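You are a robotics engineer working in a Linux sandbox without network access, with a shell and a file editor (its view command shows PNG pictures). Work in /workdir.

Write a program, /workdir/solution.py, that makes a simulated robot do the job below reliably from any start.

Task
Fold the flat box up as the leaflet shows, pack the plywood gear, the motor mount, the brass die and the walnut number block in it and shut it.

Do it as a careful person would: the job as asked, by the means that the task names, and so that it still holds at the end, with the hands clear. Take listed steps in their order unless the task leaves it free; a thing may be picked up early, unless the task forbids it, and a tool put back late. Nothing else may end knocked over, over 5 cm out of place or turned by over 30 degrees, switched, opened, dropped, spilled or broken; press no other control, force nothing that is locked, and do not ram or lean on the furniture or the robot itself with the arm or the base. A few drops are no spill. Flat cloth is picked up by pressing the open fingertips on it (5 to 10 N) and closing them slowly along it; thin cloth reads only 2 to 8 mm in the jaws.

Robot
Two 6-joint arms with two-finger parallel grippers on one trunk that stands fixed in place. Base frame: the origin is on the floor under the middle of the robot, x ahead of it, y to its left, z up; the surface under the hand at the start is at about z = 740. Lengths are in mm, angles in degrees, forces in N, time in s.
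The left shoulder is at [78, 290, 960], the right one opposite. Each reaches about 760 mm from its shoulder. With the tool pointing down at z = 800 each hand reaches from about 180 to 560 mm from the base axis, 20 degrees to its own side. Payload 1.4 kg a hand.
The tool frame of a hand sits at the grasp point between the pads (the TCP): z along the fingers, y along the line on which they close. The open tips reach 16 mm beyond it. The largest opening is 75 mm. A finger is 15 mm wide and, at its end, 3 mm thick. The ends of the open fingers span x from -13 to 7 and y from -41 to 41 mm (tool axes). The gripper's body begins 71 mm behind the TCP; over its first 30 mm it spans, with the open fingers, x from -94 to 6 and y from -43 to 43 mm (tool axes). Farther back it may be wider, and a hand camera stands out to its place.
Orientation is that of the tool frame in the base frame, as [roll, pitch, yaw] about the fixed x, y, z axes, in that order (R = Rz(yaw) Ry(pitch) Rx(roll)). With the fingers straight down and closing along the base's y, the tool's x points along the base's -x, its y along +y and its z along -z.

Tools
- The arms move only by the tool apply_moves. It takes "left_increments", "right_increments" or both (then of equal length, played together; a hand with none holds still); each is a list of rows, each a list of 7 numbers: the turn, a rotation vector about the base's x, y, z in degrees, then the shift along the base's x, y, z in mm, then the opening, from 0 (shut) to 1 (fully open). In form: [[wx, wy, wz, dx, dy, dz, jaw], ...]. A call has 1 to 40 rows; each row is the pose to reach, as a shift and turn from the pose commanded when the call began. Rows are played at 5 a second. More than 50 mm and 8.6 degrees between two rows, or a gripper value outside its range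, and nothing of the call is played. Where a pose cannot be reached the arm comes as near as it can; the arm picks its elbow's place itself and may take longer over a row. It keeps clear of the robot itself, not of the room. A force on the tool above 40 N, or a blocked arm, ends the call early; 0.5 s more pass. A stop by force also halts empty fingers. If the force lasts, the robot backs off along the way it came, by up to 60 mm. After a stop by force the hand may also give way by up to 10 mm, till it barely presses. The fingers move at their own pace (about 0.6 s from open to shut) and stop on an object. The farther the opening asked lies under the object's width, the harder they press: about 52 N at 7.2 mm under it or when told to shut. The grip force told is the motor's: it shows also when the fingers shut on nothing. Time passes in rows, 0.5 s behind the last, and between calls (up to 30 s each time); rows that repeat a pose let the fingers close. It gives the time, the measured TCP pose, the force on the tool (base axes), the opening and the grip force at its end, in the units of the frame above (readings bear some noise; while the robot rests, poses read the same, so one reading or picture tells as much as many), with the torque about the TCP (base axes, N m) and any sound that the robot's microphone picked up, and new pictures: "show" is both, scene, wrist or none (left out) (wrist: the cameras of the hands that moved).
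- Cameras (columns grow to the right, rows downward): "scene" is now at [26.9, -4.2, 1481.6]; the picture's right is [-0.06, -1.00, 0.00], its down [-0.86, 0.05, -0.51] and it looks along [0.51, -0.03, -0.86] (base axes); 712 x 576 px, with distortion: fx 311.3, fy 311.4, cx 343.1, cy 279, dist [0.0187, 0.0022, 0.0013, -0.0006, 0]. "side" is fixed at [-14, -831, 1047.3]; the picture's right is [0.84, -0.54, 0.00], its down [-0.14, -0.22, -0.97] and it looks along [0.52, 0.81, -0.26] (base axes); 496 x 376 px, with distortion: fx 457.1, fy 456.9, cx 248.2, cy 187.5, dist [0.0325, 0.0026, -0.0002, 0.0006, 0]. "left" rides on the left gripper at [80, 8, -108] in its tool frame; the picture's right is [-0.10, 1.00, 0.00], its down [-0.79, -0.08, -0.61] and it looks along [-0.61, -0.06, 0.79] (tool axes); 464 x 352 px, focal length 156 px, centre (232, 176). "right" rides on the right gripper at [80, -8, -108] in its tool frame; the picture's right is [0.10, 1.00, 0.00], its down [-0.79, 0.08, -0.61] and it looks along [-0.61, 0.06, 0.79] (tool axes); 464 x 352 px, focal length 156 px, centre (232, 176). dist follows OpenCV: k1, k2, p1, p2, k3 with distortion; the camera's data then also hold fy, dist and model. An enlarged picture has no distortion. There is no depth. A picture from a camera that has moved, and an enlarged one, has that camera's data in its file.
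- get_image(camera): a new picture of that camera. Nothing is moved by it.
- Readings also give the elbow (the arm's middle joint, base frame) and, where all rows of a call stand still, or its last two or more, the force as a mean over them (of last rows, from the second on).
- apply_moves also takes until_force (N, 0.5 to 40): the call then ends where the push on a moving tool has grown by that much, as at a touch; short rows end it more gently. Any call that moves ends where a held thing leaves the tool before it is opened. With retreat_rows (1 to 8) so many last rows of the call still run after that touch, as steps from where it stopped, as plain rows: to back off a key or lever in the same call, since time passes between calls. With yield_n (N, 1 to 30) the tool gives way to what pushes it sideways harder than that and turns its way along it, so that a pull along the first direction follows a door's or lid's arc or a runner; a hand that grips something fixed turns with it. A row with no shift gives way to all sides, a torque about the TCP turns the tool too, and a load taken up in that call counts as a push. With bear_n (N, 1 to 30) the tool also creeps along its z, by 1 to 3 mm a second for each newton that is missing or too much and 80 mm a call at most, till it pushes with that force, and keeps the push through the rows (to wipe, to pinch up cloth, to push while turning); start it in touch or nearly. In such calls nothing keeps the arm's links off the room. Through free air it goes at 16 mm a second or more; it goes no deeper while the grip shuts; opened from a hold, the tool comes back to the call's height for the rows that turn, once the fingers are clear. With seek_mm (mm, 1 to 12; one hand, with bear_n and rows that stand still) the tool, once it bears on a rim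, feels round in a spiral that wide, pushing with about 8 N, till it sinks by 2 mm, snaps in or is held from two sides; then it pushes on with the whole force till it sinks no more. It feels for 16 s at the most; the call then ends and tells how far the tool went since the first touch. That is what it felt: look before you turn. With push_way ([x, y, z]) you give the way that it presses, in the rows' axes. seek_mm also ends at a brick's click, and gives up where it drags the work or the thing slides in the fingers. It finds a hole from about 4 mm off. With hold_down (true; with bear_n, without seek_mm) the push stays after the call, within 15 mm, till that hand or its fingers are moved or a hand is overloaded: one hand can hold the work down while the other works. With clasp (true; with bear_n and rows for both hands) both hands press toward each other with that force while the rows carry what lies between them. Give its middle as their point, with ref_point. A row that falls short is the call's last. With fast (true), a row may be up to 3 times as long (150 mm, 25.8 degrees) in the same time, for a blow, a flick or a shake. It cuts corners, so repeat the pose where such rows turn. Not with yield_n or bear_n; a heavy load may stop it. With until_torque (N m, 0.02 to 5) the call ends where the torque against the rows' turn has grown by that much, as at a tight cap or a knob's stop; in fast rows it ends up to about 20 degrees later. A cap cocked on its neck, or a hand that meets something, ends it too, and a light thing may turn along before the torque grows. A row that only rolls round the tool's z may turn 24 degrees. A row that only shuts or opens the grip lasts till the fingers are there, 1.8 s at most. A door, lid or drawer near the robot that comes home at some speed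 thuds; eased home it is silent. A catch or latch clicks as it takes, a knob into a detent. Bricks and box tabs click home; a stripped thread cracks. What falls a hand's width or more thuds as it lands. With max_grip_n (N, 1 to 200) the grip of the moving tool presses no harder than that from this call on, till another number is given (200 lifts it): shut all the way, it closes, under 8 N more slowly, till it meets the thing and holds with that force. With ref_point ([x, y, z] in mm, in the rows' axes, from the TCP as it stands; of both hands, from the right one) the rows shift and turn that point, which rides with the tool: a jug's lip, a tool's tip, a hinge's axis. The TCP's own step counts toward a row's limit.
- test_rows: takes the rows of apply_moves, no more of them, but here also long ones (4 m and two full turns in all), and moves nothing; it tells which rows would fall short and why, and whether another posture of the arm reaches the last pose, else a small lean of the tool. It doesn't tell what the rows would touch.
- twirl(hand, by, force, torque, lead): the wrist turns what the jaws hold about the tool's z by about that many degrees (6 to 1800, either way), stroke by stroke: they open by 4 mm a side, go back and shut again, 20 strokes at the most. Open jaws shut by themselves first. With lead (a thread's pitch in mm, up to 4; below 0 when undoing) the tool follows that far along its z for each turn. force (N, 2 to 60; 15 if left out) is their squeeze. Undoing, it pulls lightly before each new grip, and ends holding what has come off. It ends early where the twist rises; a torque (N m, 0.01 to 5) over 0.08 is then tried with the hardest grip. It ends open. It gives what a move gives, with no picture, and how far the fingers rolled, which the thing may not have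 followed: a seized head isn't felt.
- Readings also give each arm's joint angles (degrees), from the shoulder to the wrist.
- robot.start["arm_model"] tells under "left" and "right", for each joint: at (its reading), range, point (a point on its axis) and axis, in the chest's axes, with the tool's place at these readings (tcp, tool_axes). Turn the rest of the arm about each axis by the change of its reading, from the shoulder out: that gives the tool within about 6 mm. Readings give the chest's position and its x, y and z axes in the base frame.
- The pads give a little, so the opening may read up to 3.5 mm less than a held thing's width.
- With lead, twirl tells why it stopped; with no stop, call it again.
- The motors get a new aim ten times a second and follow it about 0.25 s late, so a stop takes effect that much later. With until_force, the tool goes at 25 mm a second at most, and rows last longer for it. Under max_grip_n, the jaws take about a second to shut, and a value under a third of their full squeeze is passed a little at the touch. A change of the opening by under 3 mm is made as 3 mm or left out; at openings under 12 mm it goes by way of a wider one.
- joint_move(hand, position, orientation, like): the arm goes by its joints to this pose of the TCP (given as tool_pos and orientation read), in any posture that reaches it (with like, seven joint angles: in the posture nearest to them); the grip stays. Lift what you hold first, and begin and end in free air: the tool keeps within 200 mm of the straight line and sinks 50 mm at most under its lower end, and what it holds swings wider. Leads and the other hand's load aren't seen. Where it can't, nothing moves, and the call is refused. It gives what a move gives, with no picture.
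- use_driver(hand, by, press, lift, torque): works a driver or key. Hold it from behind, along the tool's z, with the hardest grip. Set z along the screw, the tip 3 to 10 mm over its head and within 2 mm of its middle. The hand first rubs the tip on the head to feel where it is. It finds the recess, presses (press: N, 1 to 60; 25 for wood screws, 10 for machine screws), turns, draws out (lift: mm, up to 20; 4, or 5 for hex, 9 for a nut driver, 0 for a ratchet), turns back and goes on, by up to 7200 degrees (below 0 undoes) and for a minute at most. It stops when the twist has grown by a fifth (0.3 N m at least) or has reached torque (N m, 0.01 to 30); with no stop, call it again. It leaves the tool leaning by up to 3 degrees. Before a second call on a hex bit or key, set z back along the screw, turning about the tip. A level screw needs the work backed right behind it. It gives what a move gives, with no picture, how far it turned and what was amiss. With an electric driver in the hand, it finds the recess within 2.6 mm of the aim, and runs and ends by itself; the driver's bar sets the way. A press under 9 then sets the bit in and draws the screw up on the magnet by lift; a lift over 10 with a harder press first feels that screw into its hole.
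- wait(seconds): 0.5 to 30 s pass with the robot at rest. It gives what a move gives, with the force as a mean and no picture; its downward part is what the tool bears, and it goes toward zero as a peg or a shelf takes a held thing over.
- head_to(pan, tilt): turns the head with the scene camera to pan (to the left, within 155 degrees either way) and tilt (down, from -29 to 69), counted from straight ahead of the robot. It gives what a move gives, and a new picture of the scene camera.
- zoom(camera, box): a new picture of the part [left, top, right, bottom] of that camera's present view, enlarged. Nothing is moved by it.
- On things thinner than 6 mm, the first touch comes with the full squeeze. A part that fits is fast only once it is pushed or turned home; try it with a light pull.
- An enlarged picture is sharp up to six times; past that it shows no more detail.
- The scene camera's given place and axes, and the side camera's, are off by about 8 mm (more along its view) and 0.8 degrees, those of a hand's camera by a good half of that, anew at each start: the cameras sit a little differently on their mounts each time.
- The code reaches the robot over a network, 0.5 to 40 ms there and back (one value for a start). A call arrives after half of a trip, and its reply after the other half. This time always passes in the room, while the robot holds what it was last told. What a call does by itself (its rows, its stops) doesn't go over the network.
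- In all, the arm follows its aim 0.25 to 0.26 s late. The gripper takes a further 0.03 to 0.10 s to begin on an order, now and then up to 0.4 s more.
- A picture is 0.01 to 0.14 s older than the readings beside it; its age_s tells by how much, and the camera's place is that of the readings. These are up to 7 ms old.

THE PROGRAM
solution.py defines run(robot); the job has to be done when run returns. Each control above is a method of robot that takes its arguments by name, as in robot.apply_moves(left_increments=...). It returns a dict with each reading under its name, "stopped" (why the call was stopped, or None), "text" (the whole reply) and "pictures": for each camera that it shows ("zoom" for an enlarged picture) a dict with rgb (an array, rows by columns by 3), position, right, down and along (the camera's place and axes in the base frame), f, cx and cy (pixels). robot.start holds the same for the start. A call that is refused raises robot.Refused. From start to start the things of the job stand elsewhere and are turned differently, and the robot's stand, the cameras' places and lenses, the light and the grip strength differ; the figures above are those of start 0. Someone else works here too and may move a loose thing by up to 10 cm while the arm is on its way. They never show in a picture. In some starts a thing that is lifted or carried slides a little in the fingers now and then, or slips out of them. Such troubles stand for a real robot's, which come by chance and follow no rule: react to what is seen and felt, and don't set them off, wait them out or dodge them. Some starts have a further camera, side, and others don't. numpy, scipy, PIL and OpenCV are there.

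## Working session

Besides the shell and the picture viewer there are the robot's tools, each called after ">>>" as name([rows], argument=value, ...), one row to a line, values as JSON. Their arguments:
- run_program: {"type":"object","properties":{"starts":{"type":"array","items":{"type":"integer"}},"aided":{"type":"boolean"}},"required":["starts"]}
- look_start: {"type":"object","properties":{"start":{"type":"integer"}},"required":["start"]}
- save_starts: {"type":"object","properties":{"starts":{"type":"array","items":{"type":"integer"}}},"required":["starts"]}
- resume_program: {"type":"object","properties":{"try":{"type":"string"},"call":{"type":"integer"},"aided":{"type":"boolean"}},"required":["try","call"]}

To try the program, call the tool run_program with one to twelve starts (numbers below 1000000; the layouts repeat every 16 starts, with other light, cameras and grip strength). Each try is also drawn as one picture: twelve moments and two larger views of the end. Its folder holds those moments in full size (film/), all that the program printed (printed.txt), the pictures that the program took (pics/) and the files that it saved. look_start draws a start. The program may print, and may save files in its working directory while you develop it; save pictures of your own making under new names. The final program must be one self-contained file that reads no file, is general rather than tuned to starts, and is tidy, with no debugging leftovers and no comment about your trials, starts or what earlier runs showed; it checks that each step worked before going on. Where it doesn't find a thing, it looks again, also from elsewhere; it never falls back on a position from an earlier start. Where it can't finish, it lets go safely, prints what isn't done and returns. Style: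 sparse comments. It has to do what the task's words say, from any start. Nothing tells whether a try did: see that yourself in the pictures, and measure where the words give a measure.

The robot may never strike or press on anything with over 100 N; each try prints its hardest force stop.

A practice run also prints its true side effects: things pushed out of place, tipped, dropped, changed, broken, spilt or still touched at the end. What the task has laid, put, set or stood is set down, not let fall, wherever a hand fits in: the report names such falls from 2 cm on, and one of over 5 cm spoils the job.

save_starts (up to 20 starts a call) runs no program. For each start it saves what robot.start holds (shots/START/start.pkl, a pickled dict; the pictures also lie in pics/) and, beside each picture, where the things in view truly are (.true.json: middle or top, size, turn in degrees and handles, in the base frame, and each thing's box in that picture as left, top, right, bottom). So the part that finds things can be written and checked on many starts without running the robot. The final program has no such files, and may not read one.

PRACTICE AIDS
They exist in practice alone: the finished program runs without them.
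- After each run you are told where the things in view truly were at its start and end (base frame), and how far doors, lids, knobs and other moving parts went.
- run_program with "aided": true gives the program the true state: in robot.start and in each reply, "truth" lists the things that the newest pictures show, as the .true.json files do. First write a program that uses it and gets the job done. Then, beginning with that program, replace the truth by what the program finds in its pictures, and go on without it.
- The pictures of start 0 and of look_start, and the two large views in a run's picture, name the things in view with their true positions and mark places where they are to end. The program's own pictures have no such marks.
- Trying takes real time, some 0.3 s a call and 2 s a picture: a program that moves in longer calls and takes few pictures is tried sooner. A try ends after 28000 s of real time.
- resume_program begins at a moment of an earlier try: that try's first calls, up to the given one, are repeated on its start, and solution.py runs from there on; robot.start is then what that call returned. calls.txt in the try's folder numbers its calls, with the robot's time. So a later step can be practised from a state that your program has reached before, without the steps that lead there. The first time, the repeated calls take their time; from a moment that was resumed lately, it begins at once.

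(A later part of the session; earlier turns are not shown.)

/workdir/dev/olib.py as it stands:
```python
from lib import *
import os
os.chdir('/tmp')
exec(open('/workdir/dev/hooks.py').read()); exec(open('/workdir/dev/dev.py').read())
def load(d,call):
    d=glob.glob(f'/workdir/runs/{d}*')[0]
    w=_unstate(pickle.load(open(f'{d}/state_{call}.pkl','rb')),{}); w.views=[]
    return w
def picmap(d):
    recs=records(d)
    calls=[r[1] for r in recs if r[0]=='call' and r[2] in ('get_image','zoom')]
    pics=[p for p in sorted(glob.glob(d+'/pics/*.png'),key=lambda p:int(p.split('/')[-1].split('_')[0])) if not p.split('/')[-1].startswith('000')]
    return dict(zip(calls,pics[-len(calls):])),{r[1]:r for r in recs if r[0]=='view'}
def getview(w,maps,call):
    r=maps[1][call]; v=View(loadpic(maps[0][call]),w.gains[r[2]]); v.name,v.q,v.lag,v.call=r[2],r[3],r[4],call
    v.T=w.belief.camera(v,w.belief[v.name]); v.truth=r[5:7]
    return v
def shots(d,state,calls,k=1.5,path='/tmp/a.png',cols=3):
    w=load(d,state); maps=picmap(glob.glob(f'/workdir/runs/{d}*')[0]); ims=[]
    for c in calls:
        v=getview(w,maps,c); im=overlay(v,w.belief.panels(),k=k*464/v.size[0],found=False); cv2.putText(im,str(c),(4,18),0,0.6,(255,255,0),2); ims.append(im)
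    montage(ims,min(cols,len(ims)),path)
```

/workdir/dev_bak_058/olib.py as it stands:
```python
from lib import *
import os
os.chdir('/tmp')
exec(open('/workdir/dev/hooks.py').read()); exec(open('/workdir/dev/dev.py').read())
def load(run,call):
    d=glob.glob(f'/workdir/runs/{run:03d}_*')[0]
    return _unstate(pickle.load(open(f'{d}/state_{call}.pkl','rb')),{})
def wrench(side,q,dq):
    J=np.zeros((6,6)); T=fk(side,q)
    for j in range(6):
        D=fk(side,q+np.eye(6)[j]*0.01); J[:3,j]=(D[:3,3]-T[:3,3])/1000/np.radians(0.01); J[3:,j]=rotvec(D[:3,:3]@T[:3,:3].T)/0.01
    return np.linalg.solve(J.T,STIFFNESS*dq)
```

```bash
cd /workdir/dev; export OMP_NUM_THREADS=1 OPENBLAS_NUM_THREADS=1; grep -h "surveyed" /workdir/runs/07[789]*/log.txt | cut -c1-70; cat survey.py; cat t5.py; ls /workdir/runs/079_start74 /workdir/runs/079_start74/film
```

```text
[46 t105 w110] surveyed box 367,-73,70 e-1,8,1.6 | s+ 3/0 leaflet 435,
[46 t108 w111] surveyed box 384,-143,32 e-8,-7,-1.6 |  leaflet 477,-29
[46 t116 w119] surveyed box 458,-156,59 e3,8,0.4 |  leaflet 651,-178 4
[46 t111 w119] surveyed box 347,-171,23 e2,9,1.1 |  leaflet 483,-376 4
[46 t108 w193] surveyed box 297,-308,25 e5,1,0.4 | s+ 2/0 leaflet 540,
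[46 t114 w202] surveyed box 364,-77,69 e-4,4,1.3 |  leaflet 429,-334 g
[46 t110 w164] surveyed box 300,9,57 e-8,-3,-1.0 |  leaflet 573,11 gea
[47 t115 w199] surveyed box 276,-198,70 e8,5,0.4 |  leaflet 456,-340 g
[46 t110 w181] surveyed box 335,-205,57 e-4,2,-0.2 |  leaflet 444,-382
[48 t128 w187] surveyed box 385,-141,33 e-7,-5,-1.3 |  leaflet 480,-29
[46 t110 w189] surveyed box 258,63,97 e-3,1,-0.9 |  leaflet 573,107 ge
[47 t118 w194] surveyed box 323,-299,59 e-2,-6,-0.5 | fe+ 13/-0! leafl
[46 t117 w196] surveyed box 249,-143,48 e-12,3,-0.1 |  leaflet 360,-43
[47 t116 w194] surveyed box 345,-133,27 e12,4,0.6 |  leaflet 459,-319 
[46 t115 w192] surveyed box 345,-175,23 e0,5,0.7 |  leaflet 480,-379 g
[46 t113 w177] surveyed box 329,-156,33 e4,-2,-0.5 |  leaflet 546,-337
[46 t100 w157] surveyed box 278,-198,71 e10,5,1.1 |  leaflet 462,-331 
[47 t102 w163] surveyed box 334,-206,57 e-5,1,-0.3 |  leaflet 441,-385
[46 t103 w167] surveyed box 266,-169,50 e3,1,-0.1 |  leaflet 474,-469 
[46 t106 w165] surveyed box 385,-142,33 e-7,-6,-1.4 | s- 16/0! leaflet
[46 t106 w186] surveyed box 340,-136,34 e-2,-8,-1.8 |  leaflet 483,-31
[47 t119 w177] surveyed box 294,-312,25 e2,-3,-0.0 |  leaflet 540,-385
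[46 t104 w157] surveyed box 258,63,97 e-3,1,-0.7 |  leaflet 573,110 ge
[49 t110 w174] surveyed box 322,-297,60 e-3,-4,-0.5 | front 5/-0! top 
[46 t99 w181] surveyed box 306,-171,48 e-17,2,-0.2 |  leaflet 399,-409
[46 t96 w177] surveyed box 458,-159,59 e3,5,0.1 |  leaflet 648,-178 ge
[46 t106 w176] surveyed box 250,-142,48 e-11,4,0.0 |  leaflet 363,-424
[46 t96 w181] surveyed box 345,-134,27 e12,3,0.8 |  leaflet 459,-319 g


PARTS = {'plywood gear': vec(51, 51, 18), 'motor mount': vec(56, 40, 16), 'brass die': vec(34, 34, 16),
         'walnut number block': vec(58, 36, 18)}
ROUND = 'plywood gear', 'brass die'
# Ranges of tint and hue.
PART_COLOURS = {'plywood gear': (0.3, 0.8, -0.045, 0.035), 'motor mount': (-0.18, 0.25, -0.05, 0.06),
                'brass die': (0.5, 1.6, 0.04, 0.2), 'walnut number block': (0.35, 1.1, -0.17, -0.045)}
LEAFLET, LEAFLET_SLOPE = vec(420, 335), 63


def find_table(views):
    """The table's top as a block, with x pointing away from the robot, and the walls at its other edges.
    An edge that is out of view is taken to leave room for the arms at rest."""
    grid = plan_grid((450, 0), 1100, 5, TABLE_Z)
    px = views[-1].project(grid)
    table, inside = views[-1].sample(np.max([view.table for view in views], 0), px) > 0.5, views[-1].inside(px)
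    labels = ndimage.label(ndimage.binary_opening(table, iterations=2))[0]
    table = (labels > 0) & (np.bincount(labels.ravel())[labels] > 200)
    rim = table & ~ndimage.binary_erosion(table)
    points, clear = grid[rim], ndimage.binary_erosion(inside, iterations=3)[rim]
    ways = turns(2, np.arange(0, 360, 0.5))[:, :, 0]
    reach = points @ ways.T
    ends = np.quantile(reach, 0.995, 0)
    support = (np.abs(reach[clear] - ends + 3) < 6).sum(0)
    sides = support.reshape(4, -1).sum(0).argmax() + 180 * np.arange(4)
    sides = np.roll(sides, 2 - ends[sides].argmin())
    T = pose(rz(sides[0] / 2), (0, 0, TABLE_Z))
    walls = {'wall %d' % k: (pose(rz(i / 2), ways[i] * max(ends[i], 560 * (support[i] < 20))), vec(0, -2000, 0), vec(500, 2000, 2500))
             for k, i in enumerate(sides) if k != 2}
    return (T, np.r_[-ends[sides[2:]], -500], np.r_[ends[sides[:2]], 500]), walls


def find_leaflet(views, table):
    """The leaflet leans away from the robot. Gives it as a block, and the share of its outline that shows."""
    view = views[-1]
    blue = np.max([v.table for v in views], 0)
    bright = np.median(view.light[view.table > 0.5]) * 1.2
    paper = np.max([between(v.tint, -0.05, 0.3, 0.06) * (v.light > bright) for v in views], 0) * (1 - blue)
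    half = LEAFLET[0] / 2
    rim = np.array([(x, 0, 0, -1) for x in np.linspace(-half, half, 22)[1:-1]]
                   + [(s * half, y, s, 0) for s in (-1, 1) for y in np.arange(10, 160, 20)])

    def scores(places, heading, off):
        R = rz(heading - 90) @ rx(LEAFLET_SLOPE)
        inner, outer = (view.project(places[..., None, :] + (rim[:, :2] + k * rim[:, 2:]) @ R[:, :2].T) for k in (-off, off))
        return (view.sample(paper, inner) * (0.1 + view.sample(blue, outer)) - view.sample(blue, inner)).mean(-1)

    best = 0, np.degrees(np.arctan2(table[0][1, 0], table[0][0, 0])), 600, -100
    for span, cell, turn in ((500, 12, 25), (15, 3, 5)):
        grid, middle, best = plan_grid(best[2:], span, cell, TABLE_Z).reshape(-1, 3), best[1], (-np.inf,)
        for heading in middle + np.linspace(-turn, turn, 11):
            score = scores(grid, heading, cell + 3)
            best = max(best, (score.max(), heading, *grid[score.argmax(), :2]))
    T = pose(rz(best[1] - 90) @ rx(LEAFLET_SLOPE), (*best[2:], TABLE_Z))
    return (T, vec(-half, 0, -150), vec(half, LEAFLET[1], 0)), best[0]


def find_things(view, table, known, height=28):
    """Low blocks round the small, coloured things on the table, apart from the outlines that are known."""
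    mask = np.zeros(view.size[::-1], np.uint8)
    for corners in known:
        view.fill(mask, corners, 1)
    grid = plan_grid((450, 0), 900, 3, TABLE_Z)
    px = view.project(grid)
    coloured = ((np.abs(view.tint) > 0.25) | (view.hue > 0.1)) * (1 - view.table)
    foot, top = (ndimage.binary_fill_holes(view.sample(coloured, view.project(grid + z * UP)) > 0.5) for z in (0, height - 4))
    foot &= (block_gap(apply(inv(table[0]), grid), *table[1:]) < -10) & ~ndimage.binary_dilation(view.sample(mask, px), iterations=5)
    labels = ndimage.label(ndimage.binary_opening(foot & top, iterations=3))[0]
    things = []
    for number, window in enumerate(ndimage.find_objects(labels), 1):
        centre, size, turn = cv2.minAreaRect(np.float32(grid[window][labels[window] == number][:, :2]))
        if max(size) < 190:
            half = vec(*size, 0) / 2 + (3, 3, 0)
            things.append((pose(rz(turn), (*centre, TABLE_Z)), -half, half + height * UP))
    return things


def top_of(block):
    T, low, high = block
    return apply(T, [(x, y, high[2]) for x, y in (low[:2], (high[0], low[1]), high[:2], (low[0], high[1]))])


def is_gone(view, block):
    """Whether the bare table shows where something lay."""
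    T, low, high = block
    points = plan_grid((0, 0), 0.6 * high[:2], 3, high[2] / 2).reshape(-1, 3)
    return view.sample(view.table, view.project(apply(T, points))).mean() > 0.6


def part_face(name, points):
    """How much of its colour a part's top face has at these points of its own plane."""
    x, y = np.abs(points[..., 0]), np.abs(points[..., 1])
    radius, half = np.hypot(x, y), PARTS[name] / 2
    if name == 'plywood gear':
        depth = np.minimum(22.4 + 3.2 * np.clip(2 * np.cos(16 * np.arctan2(y, x)), -1, 1) - radius, radius - 4)
    elif name == 'brass die':
        depth = half[0] - radius
    else:
        depth = np.minimum(half[0] - x, half[1] - y)
        depth = np.minimum(depth, radius - 11 if name == 'motor mount' else np.maximum(np.maximum(x - 20, y - 5), 0.2))
    return np.clip(depth / 2 + 0.5, 0, 1)


def find_part(view, name, centre, span, floor=TABLE_Z):
    """The pose of a part's underside within span of a place, and how well it matches (1 at best)."""
    size, colours = PARTS[name], PART_COLOURS[name]
    like = between(view.tint, *colours[:2], 0.1) * between(view.hue, *colours[2:], 0.025)
    best = 0, 0, *centre[:2]
    step = {'plywood gear': 4.5, 'brass die': 180}.get(name, 12)
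    yaws, lean = np.arange(0, 22 if name == 'plywood gear' else 180, step), np.zeros(2)
    for span, cell in ((span, 2), (6, 1)):
        patch = plan_grid((0, 0), np.hypot(*size[:2]) / 2 + 3, cell, 0)
        grid = plan_grid(best[2:], span + patch.max(), cell, floor + size[2])
        px = view.project(grid)
        light = view.sample(view.light, px) + 1
        image = view.sample(like, px) * light / cv2.dilate(cv2.blur(light, (5, 5)), np.ones((24 // cell,) * 2, np.uint8))
        best = (-np.inf,)
        for yaw in yaws:
            top, *sides = (part_face(name, (patch - np.r_[k * lean, 0]) @ rz(yaw)) for k in (0, 0.3, 0.6, 0.9))
            template = np.float32(np.maximum(top, 0.4 * np.max(sides, 0)))
            score = cv2.matchTemplate(image, template, cv2.TM_CCOEFF_NORMED)
            score *= np.clip(cv2.matchTemplate(image, template, cv2.TM_CCORR) / template.sum() / 0.4, 0, 1)
            i, j = np.unravel_index(score.argmax(), score.shape)
            best = max(best, (score[i, j], yaw, *grid[i + len(patch) // 2, j + len(patch) // 2, :2]))
        ray = view.T[:3, 3] - (*best[2:], floor + size[2])
        yaws, lean = best[1] + np.linspace(-0.7, 0.7, 9) * step, ray[:2] / (ray[2] + size[2]) * size[2]
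    return pose(rz(best[1]), (*best[2:], floor)), best[0]
from olib import *
import sys
def pics(d,calls,cols=3,w=520):
    d=glob.glob(f'/workdir/runs/{d}*')[0]; m=picmap(d)[0]; ims=[]
    for c in calls:
        c=min([k for k in m if k>=c]); im=np.array(Image.open(m[c]).convert('RGB')); im=cv2.resize(im,(w,int(w*0.78)),interpolation=cv2.INTER_AREA if im.shape[1]>w else cv2.INTER_CUBIC)
        im=np.clip(im*(125/im.mean()),0,255).astype(np.uint8); cv2.putText(im,str(c),(4,18),0,0.6,(255,255,0),2); ims.append(im)
    montage(ims,min(cols,len(ims)),'/tmp/a.png')
if __name__=='__main__': pics(sys.argv[1],list(map(int,sys.argv[2:])))
/workdir/runs/079_start74:
calls.txt
film
film.png
log.txt
pics
printed.txt
rec.pkl
solution.py
state_101.pkl
state_107.pkl
state_109.pkl
state_115.pkl
state_117.pkl
state_123.pkl
state_125.pkl
state_131.pkl
state_133.pkl
state_139.pkl
state_141.pkl
state_147.pkl
state_149.pkl
state_155.pkl
state_157.pkl
state_163.pkl
state_165.pkl
state_171.pkl
state_173.pkl
state_179.pkl
state_181.pkl
state_46.pkl
state_53.pkl
state_55.pkl
state_61.pkl
state_65.pkl
state_71.pkl
state_75.pkl
state_82.pkl
state_84.pkl
state_91.pkl
state_93.pkl
state_99.pkl

/workdir/runs/079_start74/film:
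00_0s.png
01_20s.png
02_49s.png
03_72s.png
04_99s.png
05_121s.png
06_159s.png
07_191s.png
08_216s.png
09_256s.png
10_309s.png
11_347s.png
```

```bash
cd /workdir/dev; cat watch.py
```

```text
SIDES, WINGS = ('side+', 'side-'), ('wing+', 'wing-')
FRONT_EARS, BACK_EARS = ('front_ear+', 'front_ear-'), ('back_ear+', 'back_ear-')
ROLL = 'front', 'top', 'inner'
GROUPS = [(name,) for name in SIDES] + [('back', 'lid'), ROLL] + [(name,) for name in FRONT_EARS + BACK_EARS + WINGS + ('flap',)]
LID_STATES = [{'back': back, 'lid': lid} for back, lid in ((40, 10), (55, 25), (75, 35), (90, 60), (90, 91))]


def rolled(front, fold):
    return {'front': front, 'top': 0.42 * fold, 'inner': 0.58 * fold}


def trial_angles(belief, group):
    """Angles to try for creases that are found together, and what speaks against each beforehand."""
    def round_about(names, least, step, most):
        middle, spread = sum(belief[name] for name in names), max(np.hypot(belief.spread(names[0]), belief.spread(names[-1])) / 1.4, 2)
        reach = max(3.5 * spread, least)
        values = middle + step * np.arange(-(reach // step), reach // step + 1)
        values = values[(values > min(middle, 0) - 7) & (values < max(most, middle + 1))]
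        return values, np.minimum(((values - middle) / spread) ** 2 / 2, 4 if spread > 4 else 7)

    if len(group) == 1:
        values, against = round_about(group, 130, 1.5, 125)
        return {group[0]: values}, against
    first, against_first = round_about(group[:1], 12, 2.5 if group == ROLL else 1.5, 97)
    second, against_second = round_about(group[1:], 12, 4 if group == ROLL else 2, 186 if group == ROLL else 97)
    first, second = (a.ravel() for a in np.meshgrid(first, second, indexing='ij'))
    against = np.add.outer(against_first, against_second).ravel()
    if group == ROLL:  # once the front wall has sprung back, so has its fold
        return rolled(first, second), against + 99 * ((first < 70) & (second > 120))
    return dict(zip(group, (first, second))), against


def view_stroke(angles, targets, seed, crease=None):
    """Poses from which a hand's camera sees points of the box's frame, and if asked, how a crease stands."""
    R, rng = leanings(55, 700, seed)[0], np.random.default_rng(seed)
    distance = rng.uniform(190, 430, (len(R), 1))
    eyes = targets[rng.integers(len(targets), size=len(R))] - R @ ry(-14)[:, 2] * distance
    T = poses_of(R, eyes - R @ CAMERA_IN_TOOL['left'][:3, 3])
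    cost = (distance[:, 0] - 190) / 50
    if crease:
        poses, names = panel_poses(np.eye(4), angles), [crease, 'inner'] if crease in ROLL else [crease]
        points, along = rim_points(poses, names)
        moved = rim_points(panel_poses(np.eye(4), {**angles, crease: angles[crease] + 1}), names)[0] - points
        rays = points - eyes[:, None]
        shown = nearest_card(poses, eyes, points + 0 * rays) > 0.97
        gain = (shown * np.abs((np.cross(rays, along) * moved).sum(-1)) / (rays * rays).sum(-1)).sum(1)
        cost = 16 * (1 - gain / (gain.max() + 1e-9))
    stroke = Stroke(T[:, None], 0, shapes_of(angles, [{}]), cost=cost)
    keep = (card_gap(stroke.T[:, 0, :3, 3], panel_poses(np.eye(4), angles)) > 50) & (stroke.T[:, 0, 2, 3] > 90)
    stroke.T, stroke.slack, stroke.cost = stroke.T[keep], stroke.slack[keep], stroke.cost[keep]
    return stroke


class Watcher(Mover):
    """Keeps track of the box, the parts and the room."""
    in_sight = True

    def __init__(self, robot):
        super().__init__(robot)
        self.views, self.glances, self.wanted, self.last_seen = [], 0, tuple(PARTS), {}
        self.wide, *self.first_views = (self.view(name, robot.start['pictures'][name]) for name in ('scene', 'left', 'right'))

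    def part_pose(self, name):
        return self.room.blocks[name][0]

    def set_part(self, name, T):
        T = pose(self.belief.box()[:3, :3], T[:3, 3]) if name in ROUND else T
        self.room.blocks[name] = T, PARTS[name] * (-0.5, -0.5, 0), PARTS[name] * (0.5, 0.5, 1)
        self.last_seen[name] = T[:3, 3]
        for other, block in list(self.room.blocks.items()):
            if other.startswith('thing') and np.linalg.norm(block[0][:3, 3] - T[:3, 3]) < 20:
                del self.room.blocks[other]

    def close_up(self, points):
        """The scene camera's picture, enlarged round these points."""
        px = self.wide.project(points)
        middle = np.clip((px.min(0) + px.max(0)) / 2, 0, self.wide.size)
        half = np.array(self.wide.size) * np.clip((np.ptp(px, axis=0) / self.wide.size).max() * 0.58, 1 / 12, 0.5)
        middle = np.clip(middle, half, self.wide.size - half)
        return self.zoomed('scene', np.r_[middle - half, middle + half])

    def fit(self, view, reaches=(10, 6, 4, 3)):
        """Updates the belief with a picture, unless the two can't be brought to agree."""
        belief = self.belief
        before = belief.x.copy(), belief.P.copy()
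        belief.observe(view, belief.sure(), reaches)
        said = rim_evidence(view, belief.panels(), belief.sure())
        if (said == -1).sum() < 12 + 0.45 * (said > 0.3).sum():
            return True
        belief.x, belief.P = before
        view.T = belief.camera(view, belief[view.name])
        return False

    def locate(self, turn=45):
        """Finds the box anywhere on the table, also if its raised lid stands otherwise than was thought."""
        belief = self.belief
        before = belief.x.copy(), belief.P.copy()
        self.wide.T = belief.camera(self.wide, belief['scene'])
        shapes = [{**belief.angles(), **lid} for lid in [{}] + LID_STATES * bool(belief['back'] > 27)]
        place, shape, match = find_box(self.wide, shapes, belief['box'][:2], belief['box'][2] + np.arange(-turn, turn, 3))
        belief.put_box(place, 15, 4)
        if shape is not shapes[0]:
            for name in ('back', 'lid'):
                belief.expect(name, shape[name], 10)
        if match > 0.4 and self.fit(self.wide):
            self.views = []
            return True
        belief.x, belief.P = before
        return False

    def look(self, *cameras):
        """Updates the belief with new pictures, and gives whether the box was found in them."""
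        found = True
        for name in cameras:
            view = self.close_up(rim_points(self.belief.panels(), PANELS)[0][0]) if name == 'scene' else self.picture(name)
            self.belief.loosen(0.5, 0.1)
            if not self.fit(view, (14, 8, 4, 3)):
                self.wide = self.picture('scene')
                self.locate()
                view.T = self.belief.camera(view, self.belief[name])
                found &= self.fit(view)
            self.views = self.views[-4:] + [view]
        for group in GROUPS:
            self.gauge(group)
        return found

    def gauge(self, group):
        """Tries angles for these creases on the pictures taken since the box was last touched."""
        belief = self.belief
        vague = [name for name in belief.vague() if name not in group]
        if hangs_from(group[0], vague) or group[0] in FRONT_EARS and belief['front'] > 30 and not set(group) & set(belief.vague()):
            return
        names = [name for name in PANELS if hangs_from(name, group) and not hangs_from(name, vague)]
        trials, against = trial_angles(belief, group)
        poses = panel_poses(belief.box(), {**belief.angles(), **trials})
        score = sum(rim_evidence(view, poses, names).sum(1) for view in self.views) - against
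        best, points = score.argmax(), rim_points(poses, names)[0]
        others = np.linalg.norm(points - points[best], axis=-1).max(1) > 7
        clear = score[best] - score[others].max() > 5
        bar = 0.8 * score[best] if np.linalg.norm(points[best] - points[against.argmin()], axis=-1).max() < 30 else 0
        if set(group) & set(belief.vague()) or clear and others[against.argmin()] and score[against < 1.2].max() < bar:
            for name in group:
                if clear:
                    belief.expect(name, trials[name][best], 2.5)
                belief.guess[name] = trials[name][best]
            if clear:
                for view in self.views:
                    belief.observe(view, names, (3, 3))

    def disturb(self, changes={}, shift=3):
        """The box has been touched; changes gives the expected angle and spread of the creases worked on."""
        belief, self.views = self.belief, []
        belief.loosen(shift, shift / 3)
        for name in CREASES:
            if name in changes:
                belief.expect(name, *changes[name])
            elif abs(belief[name]) > 4 or PANELS[name][0] in changes:
                belief.expect(name, belief[name], max(belief.spread(name), 2))

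    def glance(self, targets, crease=None, sides=tuple(SIGN), used=()):
        """Brings a hand's camera to where it sees these points, by a short move or, to calibrate, in a posture unlike those used."""
        self.glances += 1
        ways = self.room.ways(view_stroke(self.belief.angles(), np.reshape(targets, (-1, 3)), self.glances, crease), self.belief.box(), sides, 60)

        def merit(way):
            move = np.abs((way.q[0] - self.arms[way.side].q) * (1.2, 1.2, 1, 0.8, 0.8, 0.7)).max()
            novelty = min([np.linalg.norm((way.q[0] - q) * (2, 1, 1, 1, 1.3, 0.6)) for q in used], default=0)
            return way.score - move / 14 + min(novelty, 100) / 4 - 4 * (arms_gap(self.balls(OTHER[way.side]), way.balls).min() < 30)

        for way in sorted(ways, key=merit, reverse=True)[:8]:
            if arms_gap(self.balls(OTHER[way.side]), way.balls).min() >= 30 or self.park(OTHER[way.side], way.balls):
                if self.try_go(way.side, way.q[0], 0):
                    return way.side

    def measure(self, side):
        """Looks until it is known how every crease stands, or takes the best guess."""
        belief = self.belief
        self.in_sight = self.look(side, 'scene')
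        if not self.in_sight:
            for side in SIGN:
                self.park(side, parks=PARKS[::-1])
            self.in_sight = self.look('scene')
        for turn in range(9):
            vague = [group for group in GROUPS if set(group) & set(belief.vague())]
            if not vague:
                return
            crease = 'inner' if vague[0] == ROLL else vague[0][-1]
            angles = {**belief.angles(), **{name: belief.guess.get(name, belief[name]) for name in vague[0]}}
            side = self.glance(rim_points(panel_poses(np.eye(4), angles), [crease])[0][0].mean(0), crease)
            if side:
                self.look(side)
            if turn % 3 == 2 and set(vague[0]) & set(belief.vague()):
                self.settle_for(vague[0])
        self.settle_for(belief.vague())

    def settle_for(self, names):
        for name in names:
            self.belief.expect(name, self.belief.guess.get(name, self.belief[name]), 3.9)

    def calibrate(self, side, count):
        """Pictures of the box from many postures tell how the arm and its camera truly stand."""
        spots = np.array([(u, v, 0) for u in (-200, -100, 0, 80, 150) for v in (-70, 0, 70)])
        spots, used = spots[apply(self.belief.box(), spots)[:, 0] > 230], []
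        for _ in range(count):
            if self.glance(spots, sides=[side], used=used):
                used.append(self.arms[side].q)
                first = self.belief.P[self.belief.parts[side], self.belief.parts[side]].diagonal()[3] > 3
                self.fit(self.picture(side), (24, 14, 8, 4, 3) if first else (16, 8, 4, 3))

    def map_room(self, views):
        for view in views:
            view.T = self.belief.camera(view, self.belief['scene'])
        self.room.table, self.room.blocks = find_table(views)
        leaflet, shown = find_leaflet(views, self.room.table)
        if shown > 0.1:
            self.room.blocks['leaflet'] = leaflet
        for view in views[::-1]:
            self.map_things(view)

    def map_things(self, view):
        """Notes the loose things that have gone from their places and those that have come into view."""
        blocks = self.room.blocks
        for name, block in list(blocks.items()):
            if block[2][2] < 40 and name != 'leaflet' and is_gone(view, block):
                del blocks[name]
        for name in self.wanted:
            if name not in blocks:
                self.spot(name, view, (450, 0), 750, 0.75)
        known = [apply(T, outline(name)) for name, T in self.belief.panels().items()]
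        for block in find_things(view, self.room.table, known + [top_of(blocks[name]) for name in ['leaflet', *PARTS] if name in blocks]):
            near = [name for name in blocks if name.startswith('thing') and block_gap(apply(inv(blocks[name][0]), block[0][:3, 3]), *blocks[name][1:]) < 10]
            if not near or block[2][:2].prod() > blocks[near[0]][2][:2].prod():
                blocks[near[0] if near else 'thing %d' % (self.glances + len(blocks) * 1000)] = block

    def check_things(self):
        self.wide = self.picture('scene')
        self.map_things(self.wide)

    def spot(self, name, view, near, span, least=0.7):
        """Looks for a part in a picture, on the table or on the card."""
        T, match = find_part(view, name, near, span)
        if match < least or self.room.inset(T[:3, 3]) < 0:
            return False
        if card_gap(T[:3, 3], self.belief.panels()) < 3:
            T = find_part(view, name, T[:3, 3], 8, TABLE_Z + CARD)[0]
        self.set_part(name, T)
        return True

    def survey(self):
        """Finds everything and calibrates the arms, with looks past each arm in turn."""
        self.belief.put_box((350, 0, 0), 30, 5)
        if not self.locate(180):
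            raise Trouble('the flat box is not to be seen')
        views = [self.wide]
        self.map_room(views)
        while self.first_views:
            self.fit(self.first_views.pop(), (24, 14, 8, 4, 3))
        for side in ('left', 'right'):
            self.park(side, parks=PARKS[::-1])
        for side in (None, 'right', 'left'):
            if side:
                self.park(OTHER[side], parks=PARKS[::-1])
                self.calibrate(side, 9)
            self.wide = self.picture('scene')
            self.fit(self.wide)
            self.look('scene')
            views.append(self.wide)
            self.map_room(views)
```

```bash
cd /workdir/dev; export OMP_NUM_THREADS=1 OPENBLAS_NUM_THREADS=1; grep -H "surveyed" /workdir/runs/0*_start{10,26,42,58,74}/log.txt 2>/dev/null| cut -c1-110; python3 t5.py 079_start74 88 92 96 100 104 108; cat olib.py; cat hooks.py | head -60
```

```text
/workdir/runs/076_start42/log.txt:[46 t112 w164] surveyed box 306,-175,47 e-17,-2,-0.8 | s+ 5/0! leaflet 390,-
/workdir/runs/079_start74/log.txt:[46 t99 w181] surveyed box 306,-171,48 e-17,2,-0.2 |  leaflet 399,-409 gear 
from lib import *
import os
os.chdir('/tmp')
exec(open('/workdir/dev/hooks.py').read()); exec(open('/workdir/dev/dev.py').read())
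def load(d,call):
    d=glob.glob(f'/workdir/runs/{d}*')[0]
    w=_unstate(pickle.load(open(f'{d}/state_{call}.pkl','rb')),{}); w.views=[]
    return w
def picmap(d):
    recs=records(d)
    calls=[r[1] for r in recs if r[0]=='call' and r[2] in ('get_image','zoom')]
    pics=[p for p in sorted(glob.glob(d+'/pics/*.png'),key=lambda p:int(p.split('/')[-1].split('_')[0])) if not p.split('/')[-1].startswith('000')]
    return dict(zip(calls,pics[-len(calls):])),{r[1]:r for r in recs if r[0]=='view'}
def getview(w,maps,call):
    r=maps[1][call]; v=View(loadpic(maps[0][call]),w.gains[r[2]]); v.name,v.q,v.lag,v.call=r[2],r[3],r[4],call
    v.T=w.belief.camera(v,w.belief[v.name]); v.truth=r[5:7]
    return v
def shots(d,state,calls,k=1.5,path='/tmp/a.png',cols=3):
    w=load(d,state); maps=picmap(glob.glob(f'/workdir/runs/{d}*')[0]); ims=[]
    for c in calls:
        v=getview(w,maps,c); im=overlay(v,w.belief.panels(),k=k*464/v.size[0],found=False); cv2.putText(im,str(c),(4,18),0,0.6,(255,255,0),2); ims.append(im)
    montage(ims,min(cols,len(ims)),path)


import pickle, os, time, sys, traceback
from PIL import Image
np.set_printoptions(precision=1, suppress=True, linewidth=200)
_OUT = open('log.txt', 'w')
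_T0 = time.time()
SHORT = {'right side': 'side+', 'left side': 'side-', 'right front ear': 'front_ear+', 'left front ear': 'front_ear-',
         'right back ear': 'back_ear+', 'left back ear': 'back_ear-', 'front wall': 'front', 'wall top': 'top',
         'inner wall': 'inner', 'back wall': 'back', 'lid': 'lid', 'lid flap': 'flap', 'right lid wing': 'wing+',
         'left lid wing': 'wing-'}
brief = lambda n: n.replace('front_ear', 'fe').replace('back_ear', 'be').replace('side', 's').replace('wing', 'w')


def log(*a):
    print(*a, file=_OUT, flush=True)


class Spy:
    def __init__(self, robot, calls=0):
        self._r, self.start, self.Refused, self.calls, self.t = robot, robot.start, robot.Refused, calls, 0
        self.truth, self.age, self.before = {}, {}, None
        self.take(robot.start)

    def take(self, r):
        self.t = r.get('t') or self.t
        self.fresh = {t['name']: t for t in r.get('truth', [])}
        self.truth.update(self.fresh)
        self.age.update(dict.fromkeys(self.fresh, self.calls))
        for l in r['text'].split('\n'):
            if not l.startswith(('t:', 'left_', 'right_', 'chest', 'head', 'taken', 'stops so', 'truth')) and 'joints allow' not in l and 'times;' not in l and 'left the tool' not in l:
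                log('      >>', self.calls, re.sub(r'out of reach, approached as far as the arm can|\(the readings.*|\(1 is at the shoulder\)', '', l)[:200])

    def __getattr__(self, name):
        def call(**k):
            self.calls += 1
            r = getattr(self._r, name)(**k)
            record('call', self.calls, name, k, {a: b for a, b in r.items() if a not in ('pictures', 'truth')}, self.before)
            self.take(r)
            return r
        return call

    def angles(self):
        return {SHORT[n[9:]]: t['now'] for n, t in self.truth.items() if n[9:] in SHORT}

    def box(self):
        b = self.truth.get('flat box')
        return vec(*b['centre'][:2], b['yaw'] - 90) if b else None


def _state(o):
    if type(o).__name__ == 'View':
        return None
    if type(o).__name__ in globals() and hasattr(o, '__dict__') and type(o).__module__ == Spy.__module__:
        return ('obj', type(o).__name__, id(o), {k: _state(v) for k, v in o.__dict__.items() if k not in ('robot', 'reply', 'views') and not callable(v)})
    if type(o) is dict:
        return {k: _state(v) for k, v in o.items()}
    return o
```

View /tmp/a.png

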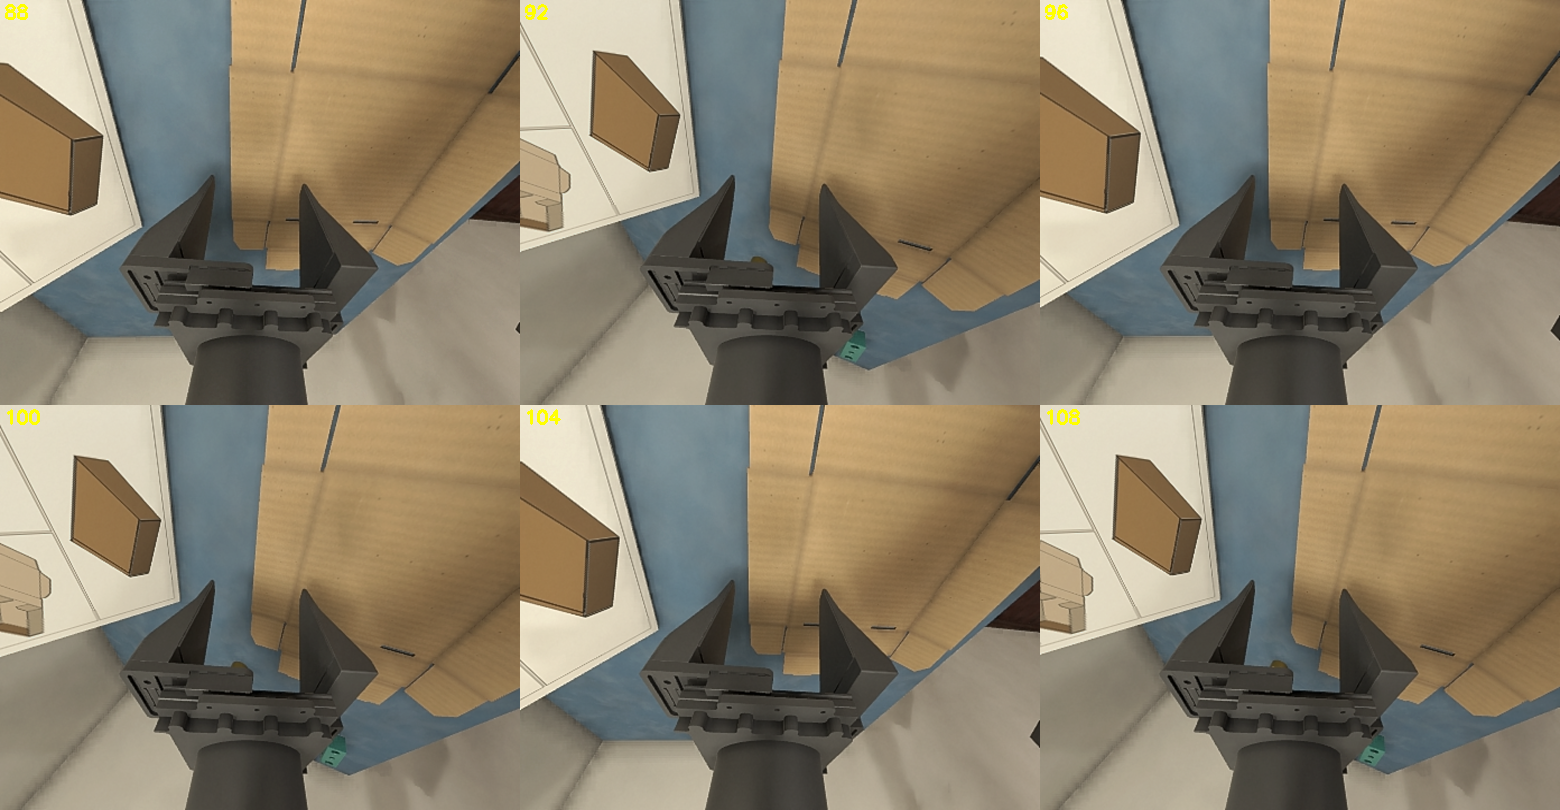

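```bash
cd /workdir/dev; export OMP_NUM_THREADS=1 OPENBLAS_NUM_THREADS=1; cat dev.py | head -120; sed -n 60,140p hooks.py
```

```text
_REC = open('rec.pkl', 'wb')


def record(*a):
    pickle.dump(a, _REC); _REC.flush()


class Logged(Packer):
    limit = 1e9

    def view(self, name, picture):
        view = super().view(name, picture)
        view.call = self.robot.calls
        record('view', view.call, name, getattr(view, 'q', None), getattr(view, 'lag', None), self.robot.angles(), self.robot.box(),
               {n: t for n, t in self.robot.fresh.items() if not n.startswith('flat box ')})
        return view

    def send(self, rows, options):
        self.robot.before = {side: arm.command for side, arm in self.arms.items()}
        return super().send(rows, options)

    def fit(self, view, *a):
        record('fit', view.call, self.belief.x.copy(), np.float32(self.belief.P), dict(self.belief.guess))
        ok = super().fit(view, *a)
        if not ok:
            log('      fit refused', view.call, view.name)
        return ok

    def locate(self, *a):
        ok = super().locate(*a)
        log('      locate', ok, self.belief['box'], self.robot.box())
        return ok

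    def status(self):
        b, true, told = self.belief, self.robot.angles(), self.__dict__.setdefault('told', {})
        out = []
        for n in CREASES:
            t = true.get(n, np.nan)
            if abs(b[n] - told.get(n, 0)) > 1.5 or abs(t - b[n]) > 5.5:
                out.append('%s %.0f/%.0f%s' % (brief(n), b[n], t, '!' * int(abs(t - b[n]) > 4) + '?' * int(b.spread(n) > 3.5)))
                told[n] = b[n]
        t = self.robot.box()
        return 'box %.0f,%.0f,%.0f' % tuple(b['box']) + (' e%.0f,%.0f,%.1f' % tuple((b['box'] - t + 180) % 360 - 180) if t is not None else '') + ' | ' + ' '.join(out)

    def measure(self, side):
        save(self)
        call, n = self.robot.calls, self.glances
        super().measure(side)
        log('    m%d g%d' % (call, self.glances - n), self.status())

    def settle_for(self, names):
        if len(names): log('      settle for', names)
        super().settle_for(names)

    def plan(self, choices, box):
        found = super().plan(choices, box)
        self.score = found and found[0]
        return found

    def stamp(self, *a):
        log('[%d t%.0f w%.0f]' % (self.robot.calls, self.robot.t, time.time() - _T0), *a)
        if time.time() - _T0 > self.limit:
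            raise SystemError('time')

    def take(self, steps):
        save(self)
        self.began, before = self.robot.calls, Counter(self.tries)
        self.steps = before
        ok = super().take(steps)
        if not ok: self.stamp('no way for', steps)
        return ok

    def attempt(self, action, changes, way, *more):
        what = list(self.tries - self.steps)[:1] if action.__name__ != 'carry' else ('carry', more[0][:2, 3], np.degrees(np.arctan2(more[0][1, 0], more[0][0, 0])).round())
        self.stamp('s%d' % self.began, *what, way.side, '%.0f' % way.score, '%.0f' % self.score if self.score else '')
        super().attempt(action, changes, way, *more)

    def handle(self, action, name, way, *more):
        self.stamp(action.__name__, name, way.side, '%.0f' % way.score, *(['%.0f' % more[0].score, more[1]] if more else []))
        super().handle(action, name, way, *more)
        save(self)
        log('    s%d' % self.robot.calls)

    def withdraw(self):
        e = sys.exc_info()[1]
        if e: log('    MISHAP', str(e)[:150], [f.name for f in traceback.extract_tb(e.__traceback__)][1:])
        super().withdraw()

    def spot(self, name, view, near, span, *least):
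        record('spot', view.call, name, view.T, near, span)
        ok = super().spot(name, view, near, span, *least)
        t = self.robot.truth.get(name)
        e = 'e%.0f,%.0f,%.0f tilt %s' % (*(self.part_pose(name)[:2, 3] - t['centre'][:2]), (rotvec(self.part_pose(name)[:3, :3])[2] - t['yaw'] + 90) % 180 - 90 if name not in ROUND else 0, t.get('tilt')) if t and ok else ''
        if not self.tries: return ok
        log('      spot', view.call, view.name, name.split()[-1], self.part_pose(name)[:2, 3].round() if ok else 'no', e)
        return ok

    def best_places(self, *a):
        t = time.process_time()
        r = super().best_places(*a)
        log('    places %.0fs' % (time.process_time() - t), [(round(a), len(p)) for a, b, p, c in r[:4]])
        return r

    def relocate(self, step):
        save(self)
        self.began = self.robot.calls
        self.stamp('relocate', step)
        super().relocate(step)

    def survey(self):
        super().survey()
        self.stamp('surveyed', self.status(), ' '.join('%s %.0f,%.0f' % (n.split()[-1], *b[0][:2, 3]) for n, b in self.room.blocks.items() if not n.startswith('wall')))

    def pack(self):
        save(self)
        self.stamp('pack')
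        super().pack()


def _unstate(o, seen):
    if isinstance(o, tuple) and len(o) == 4 and isinstance(o[0], str) and o[0] == 'obj':
        if o[2] not in seen:
            seen[o[2]] = object.__new__(globals()[o[1]])
            seen[o[2]].__dict__.update({k: _unstate(v, seen) for k, v in o[3].items()})
        return seen[o[2]]
    if type(o) is dict:
        return {k: _unstate(v, seen) for k, v in o.items()}
    return o


def save(rig):
    pickle.dump(_state(rig), open(f'state_{rig.robot.calls}.pkl', 'wb'))


def restore(robot):
    import base64, zlib
    rigs = [(_unstate(pickle.loads(zlib.decompress(base64.b64decode(s))), {}), c) for c, s in SAVES]
    rig, SAVED_CALL = min(rigs, key=lambda r: sum(np.abs(a.q - np.delete(robot.start[s + '_joint angles'], 2)).sum() for s, a in r[0].arms.items()))
    rig.robot, rig.reply, rig.views = Spy(robot, SAVED_CALL), robot.start, []
    rig.wide = rig.picture('scene')
    return rig


_SHOTS = [0]


def snap(rig, tag, point=(0, 0, 30), half=170, cams=('side', 'scene')):
    """Development close-ups of a point given in the box's frame."""
    X = apply(rig.belief.box(), point)
    for cam in cams:
        try:
            if cam in SIGN:
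                p = rig.robot.get_image(camera=cam)['pictures'][cam]
            else:
                if cam not in rig.robot.start['pictures']:
                    rig.robot.start['pictures'][cam] = rig.robot.get_image(camera=cam)['pictures'][cam]
                v = View(rig.robot.start['pictures'][cam])
                c = v.project(X); h = half * v.f[0] / apply(inv(v.T), X)[2]; k = v.size[1] / v.size[0]
                box = [max(0, c[0] - h), max(0, c[1] - h * k), min(v.size[0], c[0] + h), min(v.size[1], c[1] + h * k)]
                p = rig.robot.zoom(camera=cam, box=[int(b) for b in box])['pictures']['zoom']
        except rig.robot.Refused:
            continue
        im = cv2.resize(p['rgb'], (464, 360), interpolation=cv2.INTER_AREA)
        im = np.clip(im * (125.0 / im.mean()), 0, 255).astype(np.uint8)
        cv2.putText(im, tag, (4, 18), 0, 0.6, (255, 255, 0), 2)
        _SHOTS[0] += 1
        Image.fromarray(im).save(f'snap_{_SHOTS[0]:03d}.jpg', quality=90)
```

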